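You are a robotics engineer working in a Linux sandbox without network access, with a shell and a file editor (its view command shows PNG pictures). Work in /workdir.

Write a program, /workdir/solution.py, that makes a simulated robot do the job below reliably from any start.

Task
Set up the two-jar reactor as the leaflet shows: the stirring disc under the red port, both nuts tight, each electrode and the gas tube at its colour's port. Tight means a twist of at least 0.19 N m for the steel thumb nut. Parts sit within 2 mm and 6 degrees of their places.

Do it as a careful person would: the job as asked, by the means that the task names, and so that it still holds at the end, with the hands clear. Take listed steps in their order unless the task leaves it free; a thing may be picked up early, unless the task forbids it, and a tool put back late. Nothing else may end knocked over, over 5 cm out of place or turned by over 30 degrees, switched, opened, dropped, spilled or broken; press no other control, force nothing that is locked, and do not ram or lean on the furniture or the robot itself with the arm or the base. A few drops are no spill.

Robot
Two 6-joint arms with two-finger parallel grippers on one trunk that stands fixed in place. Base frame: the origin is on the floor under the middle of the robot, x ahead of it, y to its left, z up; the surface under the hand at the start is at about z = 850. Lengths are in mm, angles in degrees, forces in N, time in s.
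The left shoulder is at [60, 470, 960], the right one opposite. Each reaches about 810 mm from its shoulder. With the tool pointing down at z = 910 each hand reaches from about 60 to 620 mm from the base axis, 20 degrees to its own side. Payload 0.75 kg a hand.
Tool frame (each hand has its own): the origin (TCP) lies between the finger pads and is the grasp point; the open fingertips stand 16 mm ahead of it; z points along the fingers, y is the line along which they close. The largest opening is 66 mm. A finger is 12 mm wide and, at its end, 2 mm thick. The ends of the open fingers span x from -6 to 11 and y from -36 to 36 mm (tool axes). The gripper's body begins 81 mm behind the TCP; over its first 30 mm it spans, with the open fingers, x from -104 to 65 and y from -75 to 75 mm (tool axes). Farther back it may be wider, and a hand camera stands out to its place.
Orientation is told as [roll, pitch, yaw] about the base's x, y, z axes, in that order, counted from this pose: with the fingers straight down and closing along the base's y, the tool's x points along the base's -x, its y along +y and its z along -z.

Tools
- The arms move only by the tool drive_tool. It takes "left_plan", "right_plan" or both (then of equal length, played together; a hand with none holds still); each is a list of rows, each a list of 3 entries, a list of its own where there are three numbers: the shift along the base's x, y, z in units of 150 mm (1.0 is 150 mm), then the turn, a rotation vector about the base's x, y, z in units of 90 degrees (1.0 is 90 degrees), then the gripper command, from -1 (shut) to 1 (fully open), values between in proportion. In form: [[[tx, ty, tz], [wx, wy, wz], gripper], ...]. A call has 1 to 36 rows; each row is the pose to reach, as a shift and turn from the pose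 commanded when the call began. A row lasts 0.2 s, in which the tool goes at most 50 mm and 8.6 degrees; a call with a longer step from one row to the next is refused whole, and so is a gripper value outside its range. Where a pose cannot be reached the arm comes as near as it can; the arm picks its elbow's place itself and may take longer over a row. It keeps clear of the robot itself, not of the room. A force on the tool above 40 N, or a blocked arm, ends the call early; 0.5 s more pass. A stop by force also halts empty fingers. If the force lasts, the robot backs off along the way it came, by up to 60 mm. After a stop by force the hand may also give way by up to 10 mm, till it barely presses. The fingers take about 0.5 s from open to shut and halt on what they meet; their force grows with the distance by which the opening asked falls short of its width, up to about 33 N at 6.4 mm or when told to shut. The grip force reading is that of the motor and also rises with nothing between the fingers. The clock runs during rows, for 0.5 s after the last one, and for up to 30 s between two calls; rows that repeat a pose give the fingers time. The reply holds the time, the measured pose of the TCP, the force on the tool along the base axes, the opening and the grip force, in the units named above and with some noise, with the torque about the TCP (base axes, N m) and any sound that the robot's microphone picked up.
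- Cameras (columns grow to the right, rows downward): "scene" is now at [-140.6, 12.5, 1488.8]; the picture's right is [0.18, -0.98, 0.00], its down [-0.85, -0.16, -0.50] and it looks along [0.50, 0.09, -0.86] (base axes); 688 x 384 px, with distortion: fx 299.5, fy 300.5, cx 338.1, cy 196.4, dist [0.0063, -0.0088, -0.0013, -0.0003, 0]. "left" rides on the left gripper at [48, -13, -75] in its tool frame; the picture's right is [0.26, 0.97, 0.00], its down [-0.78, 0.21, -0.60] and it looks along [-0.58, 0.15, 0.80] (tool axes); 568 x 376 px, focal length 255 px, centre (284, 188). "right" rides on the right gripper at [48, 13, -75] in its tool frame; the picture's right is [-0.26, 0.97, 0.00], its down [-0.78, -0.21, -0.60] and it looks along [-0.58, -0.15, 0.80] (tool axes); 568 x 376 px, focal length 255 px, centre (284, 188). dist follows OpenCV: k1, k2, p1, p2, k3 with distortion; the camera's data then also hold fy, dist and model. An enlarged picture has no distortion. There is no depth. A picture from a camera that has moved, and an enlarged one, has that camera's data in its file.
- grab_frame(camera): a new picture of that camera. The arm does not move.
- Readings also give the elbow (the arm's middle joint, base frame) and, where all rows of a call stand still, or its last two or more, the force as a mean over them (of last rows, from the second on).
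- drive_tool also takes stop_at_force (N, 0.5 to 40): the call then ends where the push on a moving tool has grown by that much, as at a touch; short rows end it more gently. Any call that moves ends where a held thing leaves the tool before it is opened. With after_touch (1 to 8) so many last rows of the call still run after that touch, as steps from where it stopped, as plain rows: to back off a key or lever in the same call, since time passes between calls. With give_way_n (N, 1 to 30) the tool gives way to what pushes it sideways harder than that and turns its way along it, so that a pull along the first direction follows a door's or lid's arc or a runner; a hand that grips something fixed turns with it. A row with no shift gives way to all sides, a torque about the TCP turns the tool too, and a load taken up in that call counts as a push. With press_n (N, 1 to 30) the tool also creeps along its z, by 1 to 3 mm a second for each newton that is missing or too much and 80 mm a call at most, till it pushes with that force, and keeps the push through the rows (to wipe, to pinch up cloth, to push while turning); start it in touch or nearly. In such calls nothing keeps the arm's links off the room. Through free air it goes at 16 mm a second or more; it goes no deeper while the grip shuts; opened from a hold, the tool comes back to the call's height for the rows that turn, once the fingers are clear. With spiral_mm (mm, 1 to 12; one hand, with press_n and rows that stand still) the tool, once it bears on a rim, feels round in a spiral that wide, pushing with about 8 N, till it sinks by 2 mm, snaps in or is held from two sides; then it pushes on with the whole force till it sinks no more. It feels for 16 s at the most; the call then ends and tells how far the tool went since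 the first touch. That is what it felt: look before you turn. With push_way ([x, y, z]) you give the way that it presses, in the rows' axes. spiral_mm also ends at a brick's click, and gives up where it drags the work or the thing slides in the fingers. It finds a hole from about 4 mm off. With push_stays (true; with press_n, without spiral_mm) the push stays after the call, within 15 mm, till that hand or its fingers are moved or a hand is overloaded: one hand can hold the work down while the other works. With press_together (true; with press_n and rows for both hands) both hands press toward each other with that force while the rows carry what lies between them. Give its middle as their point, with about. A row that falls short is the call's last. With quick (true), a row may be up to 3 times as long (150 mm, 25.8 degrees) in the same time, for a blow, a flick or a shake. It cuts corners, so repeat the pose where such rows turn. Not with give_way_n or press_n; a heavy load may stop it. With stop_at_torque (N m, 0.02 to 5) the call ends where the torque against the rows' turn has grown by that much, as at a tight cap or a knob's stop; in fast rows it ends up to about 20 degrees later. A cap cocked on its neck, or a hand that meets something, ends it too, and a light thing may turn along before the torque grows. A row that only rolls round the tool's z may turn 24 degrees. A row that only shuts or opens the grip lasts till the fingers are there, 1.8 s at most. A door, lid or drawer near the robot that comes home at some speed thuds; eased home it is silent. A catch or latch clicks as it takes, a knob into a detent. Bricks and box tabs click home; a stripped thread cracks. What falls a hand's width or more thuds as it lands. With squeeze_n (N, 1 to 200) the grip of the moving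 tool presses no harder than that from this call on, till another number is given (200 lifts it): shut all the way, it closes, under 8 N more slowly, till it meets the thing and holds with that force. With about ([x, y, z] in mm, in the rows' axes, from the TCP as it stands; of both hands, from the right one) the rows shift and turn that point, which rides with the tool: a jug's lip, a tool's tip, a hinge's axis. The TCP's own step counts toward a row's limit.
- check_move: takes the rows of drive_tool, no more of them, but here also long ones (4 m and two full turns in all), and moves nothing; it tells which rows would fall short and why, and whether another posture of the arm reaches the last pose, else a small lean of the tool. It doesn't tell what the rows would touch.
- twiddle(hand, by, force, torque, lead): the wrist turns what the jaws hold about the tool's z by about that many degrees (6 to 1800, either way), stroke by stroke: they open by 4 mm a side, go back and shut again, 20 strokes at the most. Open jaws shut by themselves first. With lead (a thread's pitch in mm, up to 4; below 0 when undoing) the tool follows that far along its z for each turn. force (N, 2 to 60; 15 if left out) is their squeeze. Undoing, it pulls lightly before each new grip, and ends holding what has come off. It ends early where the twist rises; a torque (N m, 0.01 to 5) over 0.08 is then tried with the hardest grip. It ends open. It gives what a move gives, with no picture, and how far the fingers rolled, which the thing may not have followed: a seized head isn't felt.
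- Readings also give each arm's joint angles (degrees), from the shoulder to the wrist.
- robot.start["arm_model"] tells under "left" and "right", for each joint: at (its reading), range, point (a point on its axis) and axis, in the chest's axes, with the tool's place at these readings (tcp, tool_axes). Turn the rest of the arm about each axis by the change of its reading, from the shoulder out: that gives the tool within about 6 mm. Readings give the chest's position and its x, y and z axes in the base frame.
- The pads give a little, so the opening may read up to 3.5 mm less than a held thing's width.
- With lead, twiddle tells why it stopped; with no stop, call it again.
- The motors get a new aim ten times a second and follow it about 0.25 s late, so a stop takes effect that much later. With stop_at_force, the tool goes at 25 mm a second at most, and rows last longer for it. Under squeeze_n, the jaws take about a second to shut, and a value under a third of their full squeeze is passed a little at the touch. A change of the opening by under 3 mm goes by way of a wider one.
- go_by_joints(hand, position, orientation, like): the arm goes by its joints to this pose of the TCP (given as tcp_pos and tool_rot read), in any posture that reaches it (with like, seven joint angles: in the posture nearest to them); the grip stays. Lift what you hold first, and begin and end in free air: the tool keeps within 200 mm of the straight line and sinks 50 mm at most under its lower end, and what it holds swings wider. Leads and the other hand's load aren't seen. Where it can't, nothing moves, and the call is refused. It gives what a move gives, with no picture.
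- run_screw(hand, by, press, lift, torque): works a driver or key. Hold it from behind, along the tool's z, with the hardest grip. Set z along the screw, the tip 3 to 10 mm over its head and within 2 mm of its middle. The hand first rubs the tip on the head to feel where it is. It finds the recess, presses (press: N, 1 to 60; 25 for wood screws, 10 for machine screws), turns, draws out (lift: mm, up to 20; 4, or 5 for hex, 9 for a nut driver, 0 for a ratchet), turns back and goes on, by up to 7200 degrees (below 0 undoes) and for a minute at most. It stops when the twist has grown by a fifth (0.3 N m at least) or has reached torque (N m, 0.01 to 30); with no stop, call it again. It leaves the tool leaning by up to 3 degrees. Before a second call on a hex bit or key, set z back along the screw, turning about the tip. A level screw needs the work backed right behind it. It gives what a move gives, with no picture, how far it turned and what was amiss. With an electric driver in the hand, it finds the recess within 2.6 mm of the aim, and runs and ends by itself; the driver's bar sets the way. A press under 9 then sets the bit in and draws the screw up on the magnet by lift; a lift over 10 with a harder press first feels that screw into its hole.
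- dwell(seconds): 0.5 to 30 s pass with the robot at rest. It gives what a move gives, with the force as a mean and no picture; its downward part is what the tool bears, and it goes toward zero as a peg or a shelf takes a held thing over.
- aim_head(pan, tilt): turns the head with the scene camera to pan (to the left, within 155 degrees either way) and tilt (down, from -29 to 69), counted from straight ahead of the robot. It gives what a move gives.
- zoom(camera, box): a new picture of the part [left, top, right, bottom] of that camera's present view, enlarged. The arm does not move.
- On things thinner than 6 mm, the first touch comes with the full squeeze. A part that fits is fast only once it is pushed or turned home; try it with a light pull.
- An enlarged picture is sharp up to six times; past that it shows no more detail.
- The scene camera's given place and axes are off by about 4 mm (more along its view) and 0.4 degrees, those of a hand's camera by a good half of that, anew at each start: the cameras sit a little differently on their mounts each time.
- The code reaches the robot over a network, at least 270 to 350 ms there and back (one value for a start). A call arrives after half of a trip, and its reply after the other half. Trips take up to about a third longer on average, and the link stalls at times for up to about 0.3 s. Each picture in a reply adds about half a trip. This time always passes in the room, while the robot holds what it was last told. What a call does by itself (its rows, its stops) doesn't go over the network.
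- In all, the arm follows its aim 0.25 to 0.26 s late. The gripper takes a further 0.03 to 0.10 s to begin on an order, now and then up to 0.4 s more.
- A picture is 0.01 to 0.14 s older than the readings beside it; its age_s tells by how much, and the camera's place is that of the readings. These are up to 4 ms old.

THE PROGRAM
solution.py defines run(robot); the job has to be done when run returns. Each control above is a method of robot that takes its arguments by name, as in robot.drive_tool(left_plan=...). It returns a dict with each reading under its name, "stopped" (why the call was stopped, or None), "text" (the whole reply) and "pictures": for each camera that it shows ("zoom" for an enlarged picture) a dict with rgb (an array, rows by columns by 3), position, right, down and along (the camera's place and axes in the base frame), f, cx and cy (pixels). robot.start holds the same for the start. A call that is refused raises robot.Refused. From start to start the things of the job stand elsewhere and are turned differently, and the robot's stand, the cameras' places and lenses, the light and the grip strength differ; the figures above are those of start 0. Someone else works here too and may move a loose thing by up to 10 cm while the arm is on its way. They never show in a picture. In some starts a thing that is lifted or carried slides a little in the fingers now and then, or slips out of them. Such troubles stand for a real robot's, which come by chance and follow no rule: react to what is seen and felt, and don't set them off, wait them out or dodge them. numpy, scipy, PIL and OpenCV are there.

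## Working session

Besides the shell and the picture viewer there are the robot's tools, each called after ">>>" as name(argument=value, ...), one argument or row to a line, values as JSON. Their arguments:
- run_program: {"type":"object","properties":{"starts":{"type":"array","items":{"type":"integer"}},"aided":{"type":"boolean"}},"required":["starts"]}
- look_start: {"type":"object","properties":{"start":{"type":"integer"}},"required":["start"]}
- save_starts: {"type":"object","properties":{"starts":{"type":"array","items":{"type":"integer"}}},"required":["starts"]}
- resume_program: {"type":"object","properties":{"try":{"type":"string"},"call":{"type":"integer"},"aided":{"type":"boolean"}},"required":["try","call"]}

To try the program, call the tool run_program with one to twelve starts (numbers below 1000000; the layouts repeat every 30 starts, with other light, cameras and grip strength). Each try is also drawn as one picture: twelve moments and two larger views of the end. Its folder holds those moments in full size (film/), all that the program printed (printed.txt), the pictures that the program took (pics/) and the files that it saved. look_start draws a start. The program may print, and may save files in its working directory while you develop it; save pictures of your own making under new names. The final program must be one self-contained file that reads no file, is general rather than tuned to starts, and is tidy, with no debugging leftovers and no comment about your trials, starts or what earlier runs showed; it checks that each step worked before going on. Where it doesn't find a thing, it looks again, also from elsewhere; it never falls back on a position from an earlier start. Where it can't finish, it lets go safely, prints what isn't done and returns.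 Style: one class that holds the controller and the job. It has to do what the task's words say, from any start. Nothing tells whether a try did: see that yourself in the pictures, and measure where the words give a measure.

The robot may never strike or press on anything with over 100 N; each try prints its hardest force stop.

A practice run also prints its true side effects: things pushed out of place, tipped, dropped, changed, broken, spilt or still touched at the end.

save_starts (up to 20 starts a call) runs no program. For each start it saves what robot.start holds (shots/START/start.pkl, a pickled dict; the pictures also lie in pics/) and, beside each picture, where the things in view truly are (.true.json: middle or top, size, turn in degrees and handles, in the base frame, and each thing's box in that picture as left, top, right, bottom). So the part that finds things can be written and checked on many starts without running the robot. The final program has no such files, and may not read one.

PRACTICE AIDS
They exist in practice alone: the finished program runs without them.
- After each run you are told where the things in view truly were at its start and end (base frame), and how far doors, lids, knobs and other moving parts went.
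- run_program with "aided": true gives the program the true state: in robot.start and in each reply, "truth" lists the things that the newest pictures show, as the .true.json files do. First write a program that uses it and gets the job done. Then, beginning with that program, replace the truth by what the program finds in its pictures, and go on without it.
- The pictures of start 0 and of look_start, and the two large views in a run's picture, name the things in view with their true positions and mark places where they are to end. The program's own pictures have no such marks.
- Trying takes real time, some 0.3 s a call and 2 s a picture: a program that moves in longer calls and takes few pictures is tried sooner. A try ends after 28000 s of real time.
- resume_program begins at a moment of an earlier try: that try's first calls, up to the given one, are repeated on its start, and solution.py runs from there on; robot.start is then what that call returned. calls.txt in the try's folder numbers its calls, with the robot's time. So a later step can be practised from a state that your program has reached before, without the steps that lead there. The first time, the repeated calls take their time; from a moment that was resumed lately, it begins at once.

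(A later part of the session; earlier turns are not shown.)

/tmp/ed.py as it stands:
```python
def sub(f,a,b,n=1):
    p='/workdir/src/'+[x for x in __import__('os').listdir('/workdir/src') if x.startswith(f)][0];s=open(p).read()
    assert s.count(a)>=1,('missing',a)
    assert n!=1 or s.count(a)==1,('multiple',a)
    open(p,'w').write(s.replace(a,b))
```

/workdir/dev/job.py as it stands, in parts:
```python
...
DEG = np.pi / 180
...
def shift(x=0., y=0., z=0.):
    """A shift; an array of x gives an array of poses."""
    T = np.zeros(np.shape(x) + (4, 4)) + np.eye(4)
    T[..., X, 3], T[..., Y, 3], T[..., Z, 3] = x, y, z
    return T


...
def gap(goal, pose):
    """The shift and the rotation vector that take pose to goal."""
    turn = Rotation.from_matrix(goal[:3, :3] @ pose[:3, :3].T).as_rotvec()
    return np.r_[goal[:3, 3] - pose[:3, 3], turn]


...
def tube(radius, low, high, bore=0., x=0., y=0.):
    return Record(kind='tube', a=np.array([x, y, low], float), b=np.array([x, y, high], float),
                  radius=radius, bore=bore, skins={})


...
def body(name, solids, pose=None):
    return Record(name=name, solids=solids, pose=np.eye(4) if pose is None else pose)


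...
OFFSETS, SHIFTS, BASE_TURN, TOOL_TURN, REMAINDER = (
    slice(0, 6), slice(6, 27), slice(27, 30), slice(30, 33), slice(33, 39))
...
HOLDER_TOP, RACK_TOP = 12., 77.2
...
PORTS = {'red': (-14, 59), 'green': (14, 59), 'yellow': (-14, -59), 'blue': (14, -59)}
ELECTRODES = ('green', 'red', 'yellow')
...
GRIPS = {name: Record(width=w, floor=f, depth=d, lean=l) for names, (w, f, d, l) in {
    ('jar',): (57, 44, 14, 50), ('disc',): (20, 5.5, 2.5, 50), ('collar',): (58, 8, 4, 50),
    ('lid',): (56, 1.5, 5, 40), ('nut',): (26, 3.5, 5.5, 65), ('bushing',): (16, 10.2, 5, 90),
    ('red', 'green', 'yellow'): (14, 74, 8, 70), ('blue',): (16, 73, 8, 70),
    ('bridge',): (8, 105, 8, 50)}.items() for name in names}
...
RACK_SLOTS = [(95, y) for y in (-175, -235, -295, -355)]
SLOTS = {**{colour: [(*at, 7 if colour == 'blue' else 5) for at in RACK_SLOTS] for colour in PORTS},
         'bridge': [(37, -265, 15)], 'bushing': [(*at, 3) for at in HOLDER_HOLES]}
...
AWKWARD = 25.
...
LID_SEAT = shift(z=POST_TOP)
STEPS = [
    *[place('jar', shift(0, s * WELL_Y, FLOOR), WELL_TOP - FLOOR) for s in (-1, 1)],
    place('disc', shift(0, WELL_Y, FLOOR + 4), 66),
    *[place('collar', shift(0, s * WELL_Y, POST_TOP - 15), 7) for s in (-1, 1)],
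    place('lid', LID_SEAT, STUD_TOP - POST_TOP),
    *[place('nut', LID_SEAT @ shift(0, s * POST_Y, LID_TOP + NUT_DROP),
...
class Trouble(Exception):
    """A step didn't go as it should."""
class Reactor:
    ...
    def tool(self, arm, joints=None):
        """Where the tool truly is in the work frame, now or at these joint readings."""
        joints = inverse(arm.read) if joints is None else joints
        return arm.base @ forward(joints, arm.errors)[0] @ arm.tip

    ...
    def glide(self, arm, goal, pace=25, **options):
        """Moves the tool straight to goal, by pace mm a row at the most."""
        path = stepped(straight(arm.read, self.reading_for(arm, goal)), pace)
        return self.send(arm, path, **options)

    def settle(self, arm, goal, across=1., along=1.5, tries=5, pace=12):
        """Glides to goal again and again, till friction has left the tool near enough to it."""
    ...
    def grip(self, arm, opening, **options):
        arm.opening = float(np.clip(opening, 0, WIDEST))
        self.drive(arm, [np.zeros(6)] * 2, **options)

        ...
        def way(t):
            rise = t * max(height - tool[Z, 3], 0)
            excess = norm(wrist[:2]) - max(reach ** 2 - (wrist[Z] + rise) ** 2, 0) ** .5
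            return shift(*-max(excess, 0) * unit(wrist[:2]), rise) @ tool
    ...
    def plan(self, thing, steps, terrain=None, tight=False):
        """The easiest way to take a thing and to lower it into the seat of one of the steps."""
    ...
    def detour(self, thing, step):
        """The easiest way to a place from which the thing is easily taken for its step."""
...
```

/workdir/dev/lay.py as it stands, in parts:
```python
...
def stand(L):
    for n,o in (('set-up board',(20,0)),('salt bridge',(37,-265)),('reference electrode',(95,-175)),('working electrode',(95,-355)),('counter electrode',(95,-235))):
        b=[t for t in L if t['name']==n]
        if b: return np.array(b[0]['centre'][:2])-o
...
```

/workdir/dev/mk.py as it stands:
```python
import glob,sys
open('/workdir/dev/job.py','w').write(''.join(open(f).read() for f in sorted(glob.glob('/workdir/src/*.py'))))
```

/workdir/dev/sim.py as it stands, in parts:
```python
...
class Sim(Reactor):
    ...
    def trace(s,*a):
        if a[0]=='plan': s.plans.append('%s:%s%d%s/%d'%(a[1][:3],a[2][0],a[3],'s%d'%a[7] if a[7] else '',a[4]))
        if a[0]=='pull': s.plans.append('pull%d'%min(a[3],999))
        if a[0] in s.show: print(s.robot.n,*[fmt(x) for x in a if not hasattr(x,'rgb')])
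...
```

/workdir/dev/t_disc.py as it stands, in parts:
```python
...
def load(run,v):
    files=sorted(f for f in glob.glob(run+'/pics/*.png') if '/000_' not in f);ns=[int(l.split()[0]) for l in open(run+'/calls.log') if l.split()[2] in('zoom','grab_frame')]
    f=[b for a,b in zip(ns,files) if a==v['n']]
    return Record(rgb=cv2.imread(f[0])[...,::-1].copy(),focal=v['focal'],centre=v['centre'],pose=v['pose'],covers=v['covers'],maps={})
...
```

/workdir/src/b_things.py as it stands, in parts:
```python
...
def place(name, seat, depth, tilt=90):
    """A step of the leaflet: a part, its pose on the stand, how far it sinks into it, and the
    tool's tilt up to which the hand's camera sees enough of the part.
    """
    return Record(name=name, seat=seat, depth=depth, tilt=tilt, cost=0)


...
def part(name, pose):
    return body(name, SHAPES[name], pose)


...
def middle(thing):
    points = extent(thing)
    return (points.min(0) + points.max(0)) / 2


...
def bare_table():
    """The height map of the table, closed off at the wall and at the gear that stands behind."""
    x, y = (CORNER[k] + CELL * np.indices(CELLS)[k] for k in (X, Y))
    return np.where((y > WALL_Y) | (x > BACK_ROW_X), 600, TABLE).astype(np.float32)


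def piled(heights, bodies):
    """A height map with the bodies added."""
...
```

```bash
cd /workdir/dev; cat sim.py; cat ed.py; cat t_ck.py; cat lay.py | head -40; cat x_disc.py
```

```text
"""A crude kinematic stand-in for the robot with perfect vision: exercises the code paths and the planner."""
from wrap import *
import traceback
from lay import layout,stand
def perfect(*a,**k): return Record(step=np.zeros(6),cov=spread(.3,.1),score=.9,count=200)
job.search=job.fit=perfect;job.FRICTION_LAG=np.zeros(6)
job.matched=lambda view,thing,others,doubt:Record(**vars(perfect()),pose=thing.pose)
job.convincing=lambda *a:True
class Refused(Exception): pass
class Rob:
    Refused=Refused
    def __init__(s,i,owner): s.start=pickle.load(open(f'/workdir/shots/{i}/start.pkl','rb'));s.o=owner;s.n=0;s.t=0;s.pics=0
    def reply(s,stopped=None):
        r=dict(s.start);r['stopped']=stopped;s.n+=1
        for a in s.o.arms:
            r[a.name+'_tcp_pos']=a.true[:3,3]+a.shoulder;r[a.name+'_tool_rot']=Rotation.from_matrix(a.true[:3,:3]@DOWN[:3,:3].T).as_euler('xyz',degrees=True);r[a.name+'_grip_width']=a.w
            r[a.name+'_wrist_torque']=-a.true[:3,2]*(.4 if s.o.turns>6 else 0)
        return r
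    def drive_tool(s,**k):
        stopped=None
        for a in s.o.arms:
            if a.name+'_plan' in k:
                R=k[a.name+'_plan'];assert 1<=len(R)<=36;prev=a.true;s.t+=.9+.2*len(R)
                for t,w,g in R:
                    T=nudged(a.true,np.r_[np.array(t)*150,np.array(w)*90*DEG]);d=gap(T,prev);prev=T
                    if not(norm(d[:3])<=50 and (norm(d[3:])<=8.6*DEG or (norm(d[3:])<24*DEG and norm(d[:3])<1e-6))): raise Refused('step %s'%fmt(d))
                    q=inverse(T)
                    if (q<JOINT_RANGE[0]-.09).any() or (q>JOINT_RANGE[1]+.02).any(): s.o.note_once('range %s'%np.round(q/DEG))
                    if s.o.travelling:
                        P=hand_points(a.w)[0]
                        if a.held: P=np.r_[P,carry(a.held.pose,skin(a.held.solids,8))]
                        c=clearance(s.o.terrain(),carry(a.base@T,P))
                        if c.min()<0: s.o.note_once('touch at %s pt %s -> %s from %s to %s in %s'%(fmt(a.base@T),fmt(P[c.argmin()]),fmt(carry(a.base@T,P)[c.argmin()]),fmt(a.base@a.true),fmt(s.o.goal),'/'.join(f.name for f in traceback.extract_stack()[-9:-4])))
                if a.held:
                    low=(a.base@T@a.held.pose)[2,3]
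                    if s.o.floor is not None and low<s.o.floor: T=shift(z=s.o.floor-low)@T
                a.true=T;a.w=max((g+1)*33,s.o.wmin)
                if 'stop_at_torque' in k:
                    s.o.turns+=abs(Rotation.from_rotvec(np.array(R[1][1])*90*DEG).magnitude())*(len(R)-1)/6.283
                    if s.o.turns>6: stopped='torque'
        return s.reply(stopped)
    def go_by_joints(s,hand,position,orientation,like): return s.reply()
class Sim(Reactor):
    show=()
    def __init__(s,i):
        s.floor=None;s.wmin=0;s.turns=0;s.travelling=False;s.noted=-9;s.i=i
        super().__init__(Rob(i%20,s));s.org,L=pickle.load(open('/workdir/dev/db.pkl','rb'))[i];s.loose=[part(*x) for x in L]
        for arm in s.arms: arm.base=shift(*arm.shoulder-s.org);arm.true=arm.read=shift(270,10*arm.side,210)@DOWN;arm.parked=True;arm.w=66
        bases=[body('base',[tube(105,-110,-50),tube(70,-50,60)],arm.base) for arm in s.arms]
        s.ground=piled(bare_table(),[s.board,s.shades[1],*bases]);s.unknown=[]
        s.spots=free_ground(s.terrain(things=[s.stand]),16,6)+12*UP;s.likely=np.ones(len(s.spots));s.wish=s.likely.copy()
    def survey(s): pass
    def look_for(s,*a): pass
    def let_go(s): raise KeyboardInterrupt
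    def note_once(s,m):
        if s.robot.n>s.noted+3: print('   !',s.robot.n,s.todo[0].name if s.todo else '',m)
        s.noted=s.robot.n
    def travel(s,*a):
        s.travelling=True;s.goal=a[1];super().travel(*a);s.travelling=False
    def picture(s,arm,*a): s.robot.pics+=1;return s.aimed(arm,view_of(s.robot.start['pictures'][arm.name],None))
    def take(s,way): s.wmin=GRIPS[way.thing.name].width-1;s.floor=None;super().take(way)
    def pull_out(s): s.wmin=0;super().pull_out()
    def screw_on(s,nut): s.wmin=25;s.turns=0;super().screw_on(nut);s.turns=0
    def look(s,arm): return s.picture(arm)
    def insert(s,arm,seat,m): s.floor=seat[2,3];super().insert(arm,seat,m);s.floor=None
    def trace(s,*a):
        if a[0]=='plan': s.plans.append('%s:%s%d%s/%d'%(a[1][:3],a[2][0],a[3],'s%d'%a[7] if a[7] else '',a[4]))
        if a[0]=='pull': s.plans.append('pull%d'%min(a[3],999))
        if a[0] in s.show: print(s.robot.n,*[fmt(x) for x in a if not hasattr(x,'rgb')])
if __name__=='__main__':
    for i in sys.argv[1:]:
        t=time.process_time();s=Sim(int(i));s.plans=[];print('==',i,s.org[:2]);
        try: s.work()
        except KeyboardInterrupt: pass
        print(' '.join(s.plans),'| calls',s.robot.n,'pics',s.robot.pics,'t %d cpu %d'%(s.robot.t,time.process_time()-t),flush=True)
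def sub(f,a,b,n=1):
    p='/workdir/src/'+[x for x in __import__('os').listdir('/workdir/src') if x.startswith(f)][0];s=open(p).read()
    assert s.count(a)>=1,('missing',a)
    assert n!=1 or s.count(a)==1,('multiple',a)
    open(p,'w').write(s.replace(a,b))
from wrap import *
class Off(Reactor):
    def __init__(s,f):
        d=pickle.load(open(f,'rb'));s.robot=Record(start=d.pop('start'));s.__dict__.update(d)
        s.ground=piled(bare_table(),[s.board,s.shades[1],*[body('base',[tube(105,-110,-50),tube(70,-50,60)],arm.base) for arm in s.arms]])
import json,glob,numpy as np
def layout(i):
    T={}
    for f in sorted(glob.glob(f'/workdir/shots/{i}/pics/*.true.json')):
        for t in json.load(open(f))['things']: T[(t['name'],tuple(t['centre']))]=t
    return list(T.values())
def stand(L):
    for n,o in (('set-up board',(20,0)),('salt bridge',(37,-265)),('reference electrode',(95,-175)),('working electrode',(95,-355)),('counter electrode',(95,-235))):
        b=[t for t in L if t['name']==n]
        if b: return np.array(b[0]['centre'][:2])-o
if __name__=='__main__':
  for i in range(20):
    L=layout(i);s=stand(L)
    if s is None: print(i,'?');continue
    dl=lambda p:int(np.hypot(p[0]-60,p[1]-470));dr=lambda p:int(np.hypot(p[0]-60,p[1]+470))
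    g=lambda n:''.join('(%d,%d)'%tuple(np.array(t['centre'][:2])-s) for t in L if n in t['name'])
    print(i,s.astype(int),'L>Rwell',dl(s+[0,-52]),'R>green',dr(s+[14,59]),'nuts',dl(s+[0,98]),dr(s+[0,-98]),'|nut',g('nut'),'|bush',g('bush'),'|jar',g('jar'),'|col',g('collar'),'|d',g('disc'),'|lid',g('lid'))
from wrap import *
class XD(Dev):
    def disc_truth(s,arm):
        for cam in (arm.name,'scene'):
            s.robot.grab_frame(camera=cam)
            for t in s.robot.now:
                if t['name']=='stirring disc': return np.array(t['centre'])-s.org,t['yaw'],t['tilt']
        return None
    def elbow(s):
        arm=s.arms[0];s.park(s.arms[1]);s.park(arm);q0=inverse(arm.read);out=[]
        def q(e): return np.array([30,28-(e-32)/2,e,0,60,0])*DEG
        s.send(arm,stepped(lambda t:forward(q0+t*(q(45)-q0))[0],35))
        for e in (32,28,24,21,18,15):
            a=inverse(arm.read);st=s.send(arm,[forward(a+t*(q(e)-a))[0] for t in (.3,.6,1)],1)
            out.append('%d:%.1f/%.1fmm%s'%(e,inverse(arm.read)[2]/DEG,norm(gap(arm.read,forward(q(e))[0])[:3]),'S' if st else ''))
        a=inverse(arm.read);s.send(arm,stepped(lambda t:forward(a+t*(q0-a))[0],35))
        print('elbow',*out)
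    def trial(s):
        s.most=4;s.survey();first=int(os.getcwd().split('start')[1])
        if first in (3,4):
            with suppress(Exception): s.elbow()
        ter=s.terrain(things=[s.stand]+[b for b in s.loose if b.name!='disc'])
        g=grid((-55,90),(100,350),10);free=np.array([min(norm(p[:2]-extent(b)[:,:2],axis=1).min() for b in [s.stand,*s.loose] if b.name!='disc') for p in g])
        spot=g[(np.minimum(free,60)-abs(g[:,1]-170)/30).argmax()];print('spot',spot,free.max())
        V=['p1.5','p8','p20','soft1.5','soft8'];res=[]
        for rep in range(15):
            v=V[(rep+first)%5];rib=(0,45)[(rep//5+first)%2];tilt=s.dice.choice([0,0,20,-15])
            tr=s.disc_truth(s.arms[0])
            def get():
                s.look_for(['disc']);d=[b for b in s.loose if b.name=='disc'][0]
                way=s.plan(d,[place('disc',inv(s.stand.pose)@shift(*spot[:2],47),0)]);arm=way.arm
                if tr and way.hold.tilt==0:
                    h=Record(pose=grasp('disc',5.5,tilt*DEG,0),tilt=tilt,sway=0)
                    turns=inv(shift(*-d.pose[:3,3])@d.pose)@spin(Z,(tr[1]+rib+np.arange(4)*90)*DEG)
                    c=s.posture_cost(arm,d.pose@turns@h.pose,30,s.terrain(without=d))
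                    if c.min()<8: way.hold,way.turn=h,turns[c.argmin()]
                s.take(way);return way
            way=s.persist(get);arm=way.arm
            seat=shift(*spot[:2],47)@shift(*-(s.tool(arm)@arm.held.pose)[:3,3])@way.thing.pose@way.turn;seat[:3,3]=[*spot[:2],47]
            s.travel(arm,shift(z=15)@seat@inv(arm.held.pose))
            with suppress(Trouble): s.measure_held(arm)
            s.settle(arm,seat@inv(arm.held.pose),1,1.5,4)
            a=s.disc_truth(arm);tool=s.tool(arm);w=arm.width
            if v.startswith('soft'): s.grip(arm,18.5)
            s.grip(arm,20+float(v.lstrip('psoft')));w2=arm.width;arm.held=None
            b=s.disc_truth(arm)
            if a and b:
                d=(b[0]-a[0])[:2];ang=(a[1]-np.arctan2(tool[1,0],tool[0,0])/DEG+45)%90-45
                r='%s rib %d tool %d held %d w %.1f>%.1f -> dx %.0f dy %.0f tilt %d'%(v,ang,way.hold.tilt,a[2],w,w2,d@unit(tool[:2,0]),d@unit(tool[:2,1]),b[2])
                s.trace('DROP',r);res.append(r)
            for k in range(4):
                if not b or not 30<b[2]<150: break
                arm.opening=0;R=framed(tool[:3,:3],(0,0,0));way_=point(spin(Z,k*70*DEG),1)
                p=np.r_[b[0][:2],15+FINGER_TIP]
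                s.travel(arm,shift(*(p-22*way_))@R);s.glide(arm,shift(*(p+12*way_))@R,10);s.glide(arm,shift(z=40)@s.tool(arm));b=s.disc_truth(arm)
            if b: s.loose.append(part('disc',shift(*b[0][:2],0 if b[0][2]>3 else TABLE)))
            s.glide(arm,shift(z=20)@s.tool(arm))
        print(len(res),'drops')
```

```bash
cd /workdir/dev; cat > p1.py <<'EOF'
from ed import sub
sub('d','''    def settle(self, arm, goal, across=1., along=1.5, tries=5, pace=12):
        """Glides to goal again and again, till friction has left the tool near enough to it."""
        for _ in range(tries):
            miss = gap(goal, self.tool(arm))
            if norm(miss[:2]) < across and abs(miss[Z]) < along and norm(miss[3:]) < 1.5 * DEG:
                return True
            if self.glide(arm, goal, pace, eager=10 if norm(miss[:3]) > 3 else .7):
                break
        return False
''','''    def settle(self, arm, goal, across, along):
        """Glides to goal again and again, till the tool comes to rest near enough to it."""
        for count in range(9):
            miss = gap(goal, self.tool(arm)) / (1 + max(count - 2, 0) / 4)
            if norm(miss[:2]) < across and abs(miss[Z]) < along and norm(miss[3:]) < 1.5 * DEG:
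                return
            eager = 10 if count == 0 and norm(miss[:3]) > 3 else .7
            if self.glide(arm, goal, 12, rest=CREEP_ROWS, eager=eager):
                return
''')
sub('a','''EASY_REACH = 580.
''','''CREEP_ROWS = 4
EASY_REACH = 580.
''')
sub('e','''        self.glide(arm, shift(z=3) @ goal, 8)
        self.settle(arm, goal, 1.2, 1., 6)''','''        self.glide(arm, shift(z=3) @ goal, 8, rest=CREEP_ROWS)
        self.settle(arm, goal, 1.2, 1)''')
sub('e','self.settle(arm, shift(z=2) @ tool, 1, 2, 3)','self.settle(arm, shift(z=2) @ tool, 1, 2)')
sub('e','@ inv(arm.held.pose), 1.2, 3, 3)','@ inv(arm.held.pose), 1.2, 3)')
sub('e','@ inv(arm.held.pose), 3, 2.5, 3)','@ inv(arm.held.pose), 3, 2.5)')
sub('e','''        self.settle(arm, shift(z=dip) @ goal, 1, 3, 3)
        self.glide(arm, shift(z=4) @ goal, 6)
        self.settle(arm, goal, .6, 1.5, 6)''','''        self.settle(arm, shift(z=dip) @ goal, 1, 3)
        self.glide(arm, shift(z=4) @ goal, 6, rest=CREEP_ROWS)
        self.settle(arm, goal, .7, 1.5)''')
sub('e','''            self.glide(arm, shift(z=3) @ seat @ inv(arm.held.pose), 5)
            self.settle(arm, shift(z=-.8) @ seat @ inv(arm.held.pose), 2, 1.2, 3)''','''            self.glide(arm, shift(z=3) @ seat @ inv(arm.held.pose), 5, rest=CREEP_ROWS)
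            self.settle(arm, shift(z=-.8) @ seat @ inv(arm.held.pose), 2, 1.2)''')
sub('e','''        self.settle(arm, tool, 1., 1.3, 5)
        self.grip(arm, opening)
        self.trace('gripped', gap(self.tool(arm), tool), arm.width, arm.force)
        if arm.width < GRIPS['nut'].width - 3:
            raise Trouble('the fingers missed the nut on its stud')
''','''        """Grips a nut on its stud and bears down a little, so that the hand can't lift it off."""
        self.settle(arm, tool, 1, 1.3)
        self.grip(arm, opening)
        self.trace('gripped', gap(self.tool(arm), tool), arm.width, arm.force)
        if arm.width < GRIPS['nut'].width - 3:
            raise Trouble('the fingers missed the nut on its stud')
        self.glide(arm, shift(z=-1) @ self.tool(arm))
''')
sub('e','''        if name in ELECTRODES:
            return [[place(name, LID_SEAT @ shift(*PORTS['blue'], LID_TOP - 72), 72)]]
        if name in ('blue', 'bridge'):
            return []
''','''        if name == 'bridge':
            return []
        if name in PORTS:
            depth = SHAFTS[name]
            holes = [shift(*at, RACK_TOP) for at in RACK_SLOTS]
            holes.append(self.stand.pose @ LID_SEAT @ shift(*PORTS['blue'], LID_TOP))
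            taken = np.array([middle(b)[:2] for b in self.loose + self.placed if b.name in PORTS])
            return [[place(name, back @ hole @ shift(z=-depth), depth) for hole in holes
                     if norm(taken - hole[:2, 3], axis=1).min() > 15]]
''')
sub('b','''LEG_Y, LID_TOP = 39., 10.
''','''SHAFTS = {'red': 72, 'green': 72, 'yellow': 72, 'blue': 70}
LEG_Y, LID_TOP = 39., 10.
''')
sub('e','''            if found.count > 30 and found.score > match:''','''            if found.count > least and found.score > match:''')
sub('e','''        for slide, turn, match in ((2.5, 1, .4), (14, 5, .5)):''','''        for slide, turn, least, match in ((2.5, 1, 30, .4), (14, 5, 200, .5)):''')
EOF
python3 p1.py; python3 mk.py
cat > t_rods.py <<'EOF'
from sim import *
import itertools
order=sys.argv[1].split(',');xs=[int(x) for x in sys.argv[2].split(',')]
dice=np.random.default_rng(1)
for x in xs:
  for y in (-90,-40,10,60,110,160):
    out=[]
    for perm in ((0,1,2,3),(3,2,1,0),(1,3,0,2),(2,0,3,1)):
        s=Sim(0);s.org=np.array([x,y,856.])
        for arm in s.arms: arm.base=shift(*arm.shoulder-s.org);arm.errors[OFFSETS]=dice.normal(size=6)*2*DEG
        s.ground=piled(bare_table(),[s.board,s.shades[1],*[body('base',[tube(105,-110,-50),tube(70,-50,60)],arm.base) for arm in s.arms]])
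        s.placed=[part(t.name,t.seat) for t in STEPS[:11]]
        s.todo=[[t for t in STEPS if t.name==n][0] for n in order+['bridge']]
        s.loose=[part(n,shift(*SLOTS[n][k])) for n,k in zip(('green','red','yellow','blue'),perm)]+[part('bridge',shift(*SLOTS['bridge'][0]))]
        r=[]
        while s.todo:
            step=s.todo[0];thing=[b for b in s.loose if b.name==step.name][0];way=s.plan(thing,[step]);via=''
            if way.cost>AWKWARD:
                other=s.detour(thing,step)
                if other.cost+10<way.cost:
                    thing.pose=other.seat;via='%s%d@%d>'%(other.arm.name[0],other.cost,other.seat[1,3]);way=s.plan(thing,[step])
            if via or way.cost>AWKWARD: r.append('%s:%s%s'%(step.name[0:2],via,'INF' if way.cost==np.inf else way.arm.name[0]+'%d'%way.cost))
            s.loose=[b for b in s.loose if b is not thing];s.placed.append(part(step.name,step.seat));s.todo.pop(0)
        out.append(' '.join(r))
    print(x,y,' | '.join(out),flush=True)
EOF
(python3 t_rods.py green,red,yellow,blue 285,335,385,435 > /tmp/o1.txt 2>&1 &) ; python3 t_rods.py green,red,blue,yellow 285,335,385,435 > /tmp/o2.txt 2>&1; sleep 20; cat /tmp/o1.txt; echo; cat /tmp/o2.txt
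```

```text
285 -90  |  |  | 
285 -40  |  |  | 
285 10  |  |  | 
285 60  |  |  | 
285 110 bl:r6@-175>l6 |  | bl:r7@-175>l6 | 
285 160 bl:r4@-175>l2 | gr:r8@-59>l0 re:r8@-59>l0 | re:r7@-235>l7 | gr:r8@-59>l0
335 -90  |  |  | 
335 -40  |  |  | 
335 10  |  |  | 
335 60  |  | gr:r3@-59>l1 | 
335 110 bl:r16@-175>l14 |  | bl:r16@-175>l14 | 
335 160 bl:r10@-175>l6 | gr:r18@-59>l0 re:r18@-59>l0 | re:r12@-235>l11 bl:r10@-175>l6 | gr:r19@-59>l0
385 -90  |  |  | 
385 -40  |  |  | 
385 10  |  |  | 
385 60 re:r8@-59>l4 bl:r35@-175>l33 | bl:l34 | gr:r8@-59>l4 bl:r38@-175>l36 | bl:r36@-175>l34
385 110 re:r8@-59>l1 bl:r28@-175>l24 br:r33 | gr:r8@-59>l1 br:r32 | gr:r8@-59>l1 bl:r28@-175>l24 br:r33 | gr:r8@-59>l1 bl:r28@-175>l25 br:r32
385 160 bl:r25@-175>l17 | gr:r35@-59>l0 re:r35@-59>l0 | re:r21@-235>l17 bl:r24@-175>l16 | gr:r47@-59>l0
435 -90  |  |  | 
435 -40  |  |  | 
435 10 re:r14@-175>r12 bl:r30 | bl:r30 | gr:r14@-59>l11 bl:r30 | bl:r30

285 -90  |  |  | 
285 -40  |  |  | 
285 10  |  |  | 
285 60  |  |  | 
285 110  |  |  | 
285 160  | gr:r8@-59>l0 re:r8@-59>l0 | re:r7@-235>l7 | gr:r8@-59>l0
335 -90  |  |  | 
335 -40  |  |  | 
335 10  |  |  | 
335 60  |  | gr:r3@-59>l1 | 
335 110  |  |  | 
335 160  | gr:r18@-59>l0 re:r18@-59>l0 | re:r12@-235>l11 | gr:r19@-59>l0
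385 -90  |  |  | 
385 -40  |  |  | 
385 10  |  |  | 
385 60 re:r8@-59>l4 |  | gr:r8@-59>l4 | 
385 110 re:r8@-59>l1 br:r33 | gr:r8@-59>l1 br:r32 | gr:r8@-59>l1 br:r33 | gr:r8@-59>l1 br:r32
385 160 bl:r14@-175>l6 | gr:r35@-59>l0 re:r35@-59>l0 | re:r21@-235>l17 bl:r27 | gr:r47@-59>l0
435 -90  |  |  | 
435 -40  |  |  | 
435 10 re:r14@-175>r12 |  | gr:r14@-59>l11 | 
435 60 gr:r13@-59>l7 re:r13@-59>l7 br:r30 | br:r30 | gr:r13@-59>l7 br:r30 | br:r30
435 110 gr:l29@-59>l3 re:r28@-59>l3 br:INF | gr:r26@-59>l3 re:r33 br:INF | gr:r26@-59>l3 re:r29 br:INF | gr:r26@-59>l3 re:r26@-59>l3 br:INF
435 160 gr:l15@-59>l1 re:l42@-59>l1 bl:r31@-175>l14 br:INF | gr:INF re:INF ye:r23@-295>r14 br:INF | gr:l62@-59>l1 re:r152@-235>l140 bl:r66@-235>l55 br:INF | gr:INF re:l16@-59>l1 bl:r43@-175>l14 br:INF
```

```bash
cd /workdir/dev; tail -4 /tmp/o1.txt; cat > p2.py <<'EOF'
from ed import sub
sub('b',"('bridge',): (8, 105, 8, 50)","('bridge',): (8, 105, 8, 70)")
sub('b','''    *[place(colour, LID_SEAT @ shift(*PORTS[colour], LID_TOP + 9 - 72), 72, 30)
      for colour in ELECTRODES],
    place('blue', LID_SEAT @ shift(*PORTS['blue'], LID_TOP - 70), 70),
''','''    *[place(colour, LID_SEAT @ shift(*PORTS[colour], LID_TOP + 9 * (colour != 'blue') - depth),
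            depth, 30 if colour in ELECTRODES else 90) for colour, depth in SHAFTS.items()],
''')
sub('b',"SHAFTS = {'red': 72, 'green': 72, 'yellow': 72, 'blue': 70}","SHAFTS = {'green': 72, 'red': 72, 'blue': 70, 'yellow': 72}")
EOF
python3 p2.py; python3 mk.py; sed -i 's/for y in (-90,-40,10,60,110,160)/for y in (10,60,110,160)/' t_rods.py; (python3 t_rods.py green,red,blue,yellow 385 > /tmp/o1.txt 2>&1 &) ; python3 t_rods.py green,red,blue,yellow 435; cat /tmp/o1.txt
```

```text
435 -90  |  |  | 
435 -40  |  |  | 
435 10 re:r14@-175>r12 bl:r30 | bl:r30 | gr:r14@-59>l11 bl:r30 | bl:r30
435 60 gr:r13@-59>l7 re:r13@-59>l7 bl:INF br:r30 | bl:INF br:r30 | gr:r13@-59>l7 bl:INF br:r30 | bl:INF br:r30
435 10 re:r14@-175>r12 |  | gr:r15@-59>l12 | 
435 60 gr:r13@-59>l7 re:r13@-59>l7 |  | gr:r13@-59>l7 | 
435 110 gr:l29@-59>l3 re:r28@-59>l3 br:r26 | gr:r26@-59>l3 re:r28 | gr:r26@-59>l3 re:r29 | gr:r26@-59>l3 re:r26@-59>l3
435 160 gr:l14@-59>l1 re:l40@-59>l1 bl:r30@-175>l13 br:l26 | gr:INF re:INF ye:r24@-295>r15 br:l26 | gr:l61@-59>l1 re:r150@-235>l140 bl:r64@-235>l54 br:l26 | gr:INF re:l15@-59>l1 bl:r37@-175>l13 br:l26
385 10  |  |  | 
385 60 re:r8@-59>l4 |  | gr:r8@-59>l4 | 
385 110 re:r9@-59>l1 | gr:r8@-59>l1 | gr:r8@-59>l1 | gr:r8@-59>l1
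385 160 bl:r13@-175>l6 | gr:r37@-59>l0 re:r37@-59>l0 | re:r21@-235>l17 bl:r27 | gr:r35@-59>l0
435 110 gr:l29@-59>l3 re:r28@-59>l3 bl:r46@-175>l39 br:INF | gr:r26@-59>l3 re:r33 bl:l43 br:INF | gr:r26@-59>l3 re:r29 bl:r45@-175>l39 br:INF | gr:r26@-59>l3 re:r26@-59>l3 bl:r45@-175>l38 br:INF
435 160 gr:l15@-59>l1 re:l42@-59>l1 bl:r40@-175>l24 br:INF | gr:INF re:INF ye:r23@-295>r14 br:INF | gr:l62@-59>l1 re:r152@-235>l140 bl:r42@-175>l24 br:INF | gr:INF re:l16@-59>l1 bl:r44@-175>l24 br:INF
```

```bash
cd /workdir/runs; for d in 029_start*; do echo "== $d"; grep -a -E " over |sits_disc|truth.*disc" $d/log.txt | cut -c1-260; done; ls /workdir; ls /workdir/start0/pics; cat /workdir/shots/0/pics/*scene*.true.json | python3 -c "import json,sys; d=json.load(sys.stdin); print(d.keys()); [print(t) for t in d['things'] if 'disc' in t['name'] or 'jar' in t['name']]"
```

```text
== 029_start10
244 548s over [-0.7 -0.3 44.8 0.0 0.3 0.0] [0.0 -0.3 -2.3] 19.85
249 554s sits_disc sc 0.76 n 58 [-1.9 0.8 0.0 -0.1 -0.0 -0.0]
249 554s truth [('disc', '[-2.0 54.0 23.0]', 0), ('jar stand', '[0.0 0.0 57.0]', 0)]
601 1188s truth [('jar', '[0.0 -51.0 49.0]', 0), ('collar', '[-1.0 -50.0 84.0]', 0), ('jar', '[-1.0 53.0 49.0]', 0), ('collar', '[-1.0 53.0 84.0]', 0), ('disc', '[-3.0 54.0 23.0]', 0), ('lid', '[0.0 0.0 97.0]', 0), ('bushing', '[-67.0 -120.0 9.0]', 0), ('bushi
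611 1208s truth [('jar', '[0.0 -51.0 49.0]', 0), ('collar', '[-1.0 -50.0 84.0]', 0), ('jar', '[-1.0 53.0 49.0]', 0), ('collar', '[-1.0 53.0 84.0]', 0), ('disc', '[-3.0 54.0 23.0]', 0), ('lid', '[0.0 0.0 97.0]', 0), ('bushing', '[-67.0 -120.0 9.0]', 0), ('bushi
620 1228s truth [('jar', '[0.0 -51.0 49.0]', 0), ('collar', '[-1.0 -50.0 84.0]', 0), ('jar', '[-1.0 53.0 49.0]', 0), ('collar', '[-1.0 53.0 84.0]', 0), ('disc', '[-3.0 54.0 23.0]', 0), ('lid', '[0.0 0.0 97.0]', 0), ('bushing', '[-67.0 -120.0 9.0]', 0), ('bushi
629 1248s truth [('jar', '[0.0 -51.0 49.0]', 0), ('collar', '[-1.0 -50.0 84.0]', 0), ('jar', '[-1.0 53.0 49.0]', 0), ('collar', '[-1.0 53.0 84.0]', 0), ('disc', '[-3.0 54.0 23.0]', 0), ('lid', '[0.0 0.0 97.0]', 0), ('bushing', '[-67.0 -120.0 9.0]', 0), ('bushi
638 1268s truth [('jar', '[0.0 -51.0 49.0]', 0), ('collar', '[-1.0 -50.0 84.0]', 0), ('jar', '[-1.0 53.0 49.0]', 0), ('collar', '[-1.0 53.0 84.0]', 0), ('disc', '[-3.0 54.0 23.0]', 0), ('lid', '[0.0 0.0 97.0]', 0), ('bushing', '[-67.0 -120.0 9.0]', 0), ('bushi
== 029_start13
99 234s truth [('jar', '[-37.0 233.0 35.0]', 0), ('collar', '[14.0 294.0 7.0]', 0), ('jar', '[57.0 185.0 35.0]', 0), ('collar', '[-58.0 377.0 7.0]', 0), ('disc', '[20.0 352.0 5.0]', 0), ('lid', '[-62.0 -254.0 5.0]', 0), ('bushing', '[112.0 164.0 9.0]', 0), ('b
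200 441s over [-0.4 -0.4 44.1 0.1 0.3 -0.0] [-2.2 3.0 -0.6] 20.92
205 447s sits_disc sc 0.63 n 59 [-0.7 -1.2 0.1 -0.1 -0.1 -0.0]
205 447s truth [('disc', '[-1.0 51.0 23.0]', 0), ('jar stand', '[0.0 0.0 57.0]', 0)]
== 029_start16
146 340s truth [('jar', '[10.0 264.0 35.0]', 0), ('collar', '[83.0 451.0 1.0]', 0), ('jar', '[70.0 180.0 35.0]', 0), ('collar', '[88.0 331.0 7.0]', 0), ('disc', '[14.0 389.0 5.0]', 0), ('lid', '[-62.0 -340.0 5.0]', 0), ('bushing', '[-66.0 0.0 9.0]', 0), ('bush
244 549s over [-0.3 -0.1 42.9 0.0 -0.2 0.2] [0.2 -0.1 0.6] 22.49
250 557s sits_disc sc 0.77 n 59 [-1.7 0.3 0.1 -0.0 -0.1 0.0]
250 557s truth [('disc', '[-1.0 52.0 23.0]', 0)]
947 1785s truth [('jar', '[-2.0 -53.0 49.0]', 0), ('collar', '[4.0 51.0 84.0]', 0), ('jar', '[4.0 51.0 49.0]', 0), ('collar', '[-2.0 -53.0 84.0]', 0), ('disc', '[3.0 52.0 23.0]', 0), ('lid', '[0.0 -1.0 97.0]', 0), ('bushing', '[-12.0 58.0 102.0]', 0), ('bushin
947 1785s truth [('jar', '[-2.0 -53.0 49.0]', 0), ('collar', '[4.0 51.0 84.0]', 0), ('jar', '[4.0 51.0 49.0]', 0), ('collar', '[-2.0 -53.0 84.0]', 0), ('disc', '[3.0 52.0 23.0]', 0), ('lid', '[0.0 -1.0 97.0]', 0), ('bushing', '[-12.0 58.0 102.0]', 0), ('bushin
947 1785s truth [('jar', '[-2.0 -53.0 49.0]', 0), ('collar', '[4.0 51.0 84.0]', 0), ('jar', '[4.0 51.0 49.0]', 0), ('collar', '[-2.0 -53.0 84.0]', 0), ('disc', '[3.0 52.0 23.0]', 0), ('lid', '[0.0 -1.0 97.0]', 0), ('bushing', '[-12.0 58.0 102.0]', 0), ('bushin
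947 1785s truth [('jar', '[-2.0 -53.0 49.0]', 0), ('collar', '[4.0 51.0 84.0]', 0), ('jar', '[4.0 51.0 49.0]', 0), ('collar', '[-2.0 -53.0 84.0]', 0), ('disc', '[3.0 52.0 23.0]', 0), ('lid', '[0.0 -1.0 97.0]', 0), ('bushing', '[-12.0 58.0 102.0]', 0), ('bushin
947 1785s truth [('jar', '[-2.0 -53.0 49.0]', 0), ('collar', '[4.0 51.0 84.0]', 0), ('jar', '[4.0 51.0 49.0]', 0), ('collar', '[-2.0 -53.0 84.0]', 0), ('disc', '[3.0 52.0 23.0]', 0), ('lid', '[0.0 -1.0 97.0]', 0), ('bushing', '[-12.0 58.0 102.0]', 0), ('bushin
== 029_start19
205 427s over [0.2 0.7 44.0 0.4 -0.1 0.3] [-0.9 1.1 0.7] 21.42
211 435s sits_disc sc 0.73 n 59 [0.2 0.1 0.1 -0.0 -0.1 0.0]
211 435s truth [('disc', '[0.0 52.0 23.0]', 0), ('jar stand', '[0.0 0.0 57.0]', 0)]
323 622s truth [('jar', '[1.0 -52.0 49.0]', 0), ('collar', '[1.0 51.0 84.0]', 0), ('jar', '[0.0 52.0 49.0]', 0), ('collar', '[1.0 -52.0 84.0]', 0), ('disc', '[0.0 52.0 23.0]', 0), ('lid', '[1.0 1.0 97.0]', 0), ('bushing', '[102.0 50.0 12.0]', 0), ('bushing', '
== 029_start2
319 793s over [-0.1 0.3 47.1 0.4 -0.0 0.1] [1.0 -0.3 0.4] 17.50
325 800s sits_disc sc 0.85 n 56 [0.4 0.6 0.1 -0.0 -0.0 -0.0]
325 800s truth [('disc', '[1.0 52.0 23.0]', 0)]
== 029_start3
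207 442s over [-0.3 -0.2 45.6 0.0 0.1 -0.2] [0.0 -1.0 1.5] 20.00
212 447s sits_disc sc 0.63 n 59 [0.2 -0.1 -0.1 -0.0 -0.0 0.0]
212 447s truth [('disc', '[0.0 53.0 23.0]', 0)]
649 1258s truth [('jar', '[-1.0 -52.0 49.0]', 0), ('collar', '[0.0 -52.0 84.0]', 0), ('jar', '[-1.0 52.0 49.0]', 0), ('collar', '[-1.0 51.0 84.0]', 0), ('disc', '[-1.0 52.0 23.0]', 0), ('lid', '[-1.0 -1.0 97.0]', 0), ('bushing', '[-41.0 163.0 9.0]', 0), ('bush
== 029_start5
193 409s over [0.1 -1.1 46.2 -0.2 -0.0 0.0] [-2.5 3.3 -0.8] 20.26
198 415s sits_disc sc 0.81 n 58 [-0.3 -1.6 -0.0 -0.0 0.0 -0.0]
198 415s truth [('disc', '[0.0 50.0 23.0]', 0)]
== 029_start6
194 391s over [-0.3 -0.0 42.6 0.1 0.0 0.0] [0.1 -0.9 0.8] 23.33
200 398s sits_disc sc 0.69 n 59 [1.1 0.3 -0.0 -0.0 -0.0 -0.0]
200 398s truth [('disc', '[0.0 52.0 23.0]', 0), ('jar stand', '[0.0 0.0 57.0]', 0)]
== 029_start7
183 375s over [-0.3 0.1 43.0 0.3 0.3 0.0] [-0.2 0.5 0.8] 22.11
189 383s sits_disc sc 0.37 n 56 [-3.4 6.8 0.0 0.0 -0.0 -0.0]
192 389s sits_disc sc 0.48 n 58 [-6.3 12.9 -0.0 -0.0 -0.0 -0.0]
192 389s truth [('disc', '[-3.0 58.0 28.0]', 90)]
634 1191s truth [('jar', '[0.0 50.0 49.0]', 0), ('collar', '[0.0 50.0 84.0]', 0), ('jar', '[-2.0 -54.0 49.0]', 0), ('collar', '[-2.0 -54.0 84.0]', 0), ('disc', '[-3.0 57.0 28.0]', 90), ('lid', '[-2.0 -2.0 97.0]', 0), ('bushing', '[13.0 56.0 102.0]', 0), ('bush
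== 029_start8
81 184s truth [('jar', '[1.0 227.0 35.0]', 0), ('collar', '[-19.0 447.0 1.0]', 0), ('jar', '[70.0 180.0 35.0]', 0), ('collar', '[132.0 359.0 7.0]', 14), ('disc', '[38.0 360.0 5.0]', 0), ('lid', '[-64.0 -266.0 5.0]', 0), ('bushing', '[61.0 47.0 9.0]', 0), ('red
180 388s over [-0.1 0.3 43.1 0.1 -0.0 0.0] [0.2 0.3 -2.2] 22.46
186 396s sits_disc sc 0.76 n 59 [0.2 -0.6 -0.0 -0.0 -0.1 -0.0]
186 396s truth [('disc', '[0.0 51.0 23.0]', 0), ('jar stand', '[0.0 0.0 57.0]', 0)]
dev
pics
runs
shots
sim.out
solution.py
src
src_bak1
src_bak2
src_bak3
start0
000_left.json
000_left.png
000_right.json
000_right.png
000_scene.json
000_scene.png
dict_keys(['time_s', 'things'])
{'name': 'cell jar', 'centre': [257.0, 287.0, 891.0], 'size': [57.0, 57.0, 70.0], 'yaw': -3.0, 'tilt': 0, 'foot_top_z': [856.0, 926.0], 'box': [243, 144, 272, 179]}
{'name': 'cell jar', 'centre': [341.0, 171.0, 891.0], 'size': [57.0, 57.0, 70.0], 'yaw': 94.0, 'tilt': 0, 'foot_top_z': [856.0, 926.0], 'box': [299, 126, 323, 160]}
{'name': 'stirring disc', 'centre': [323.0, 330.0, 861.0], 'size': [20.0, 20.0, 10.0], 'yaw': 68.0, 'tilt': 0, 'foot_top_z': [856.0, 866.0], 'box': [249, 143, 257, 150]}
```

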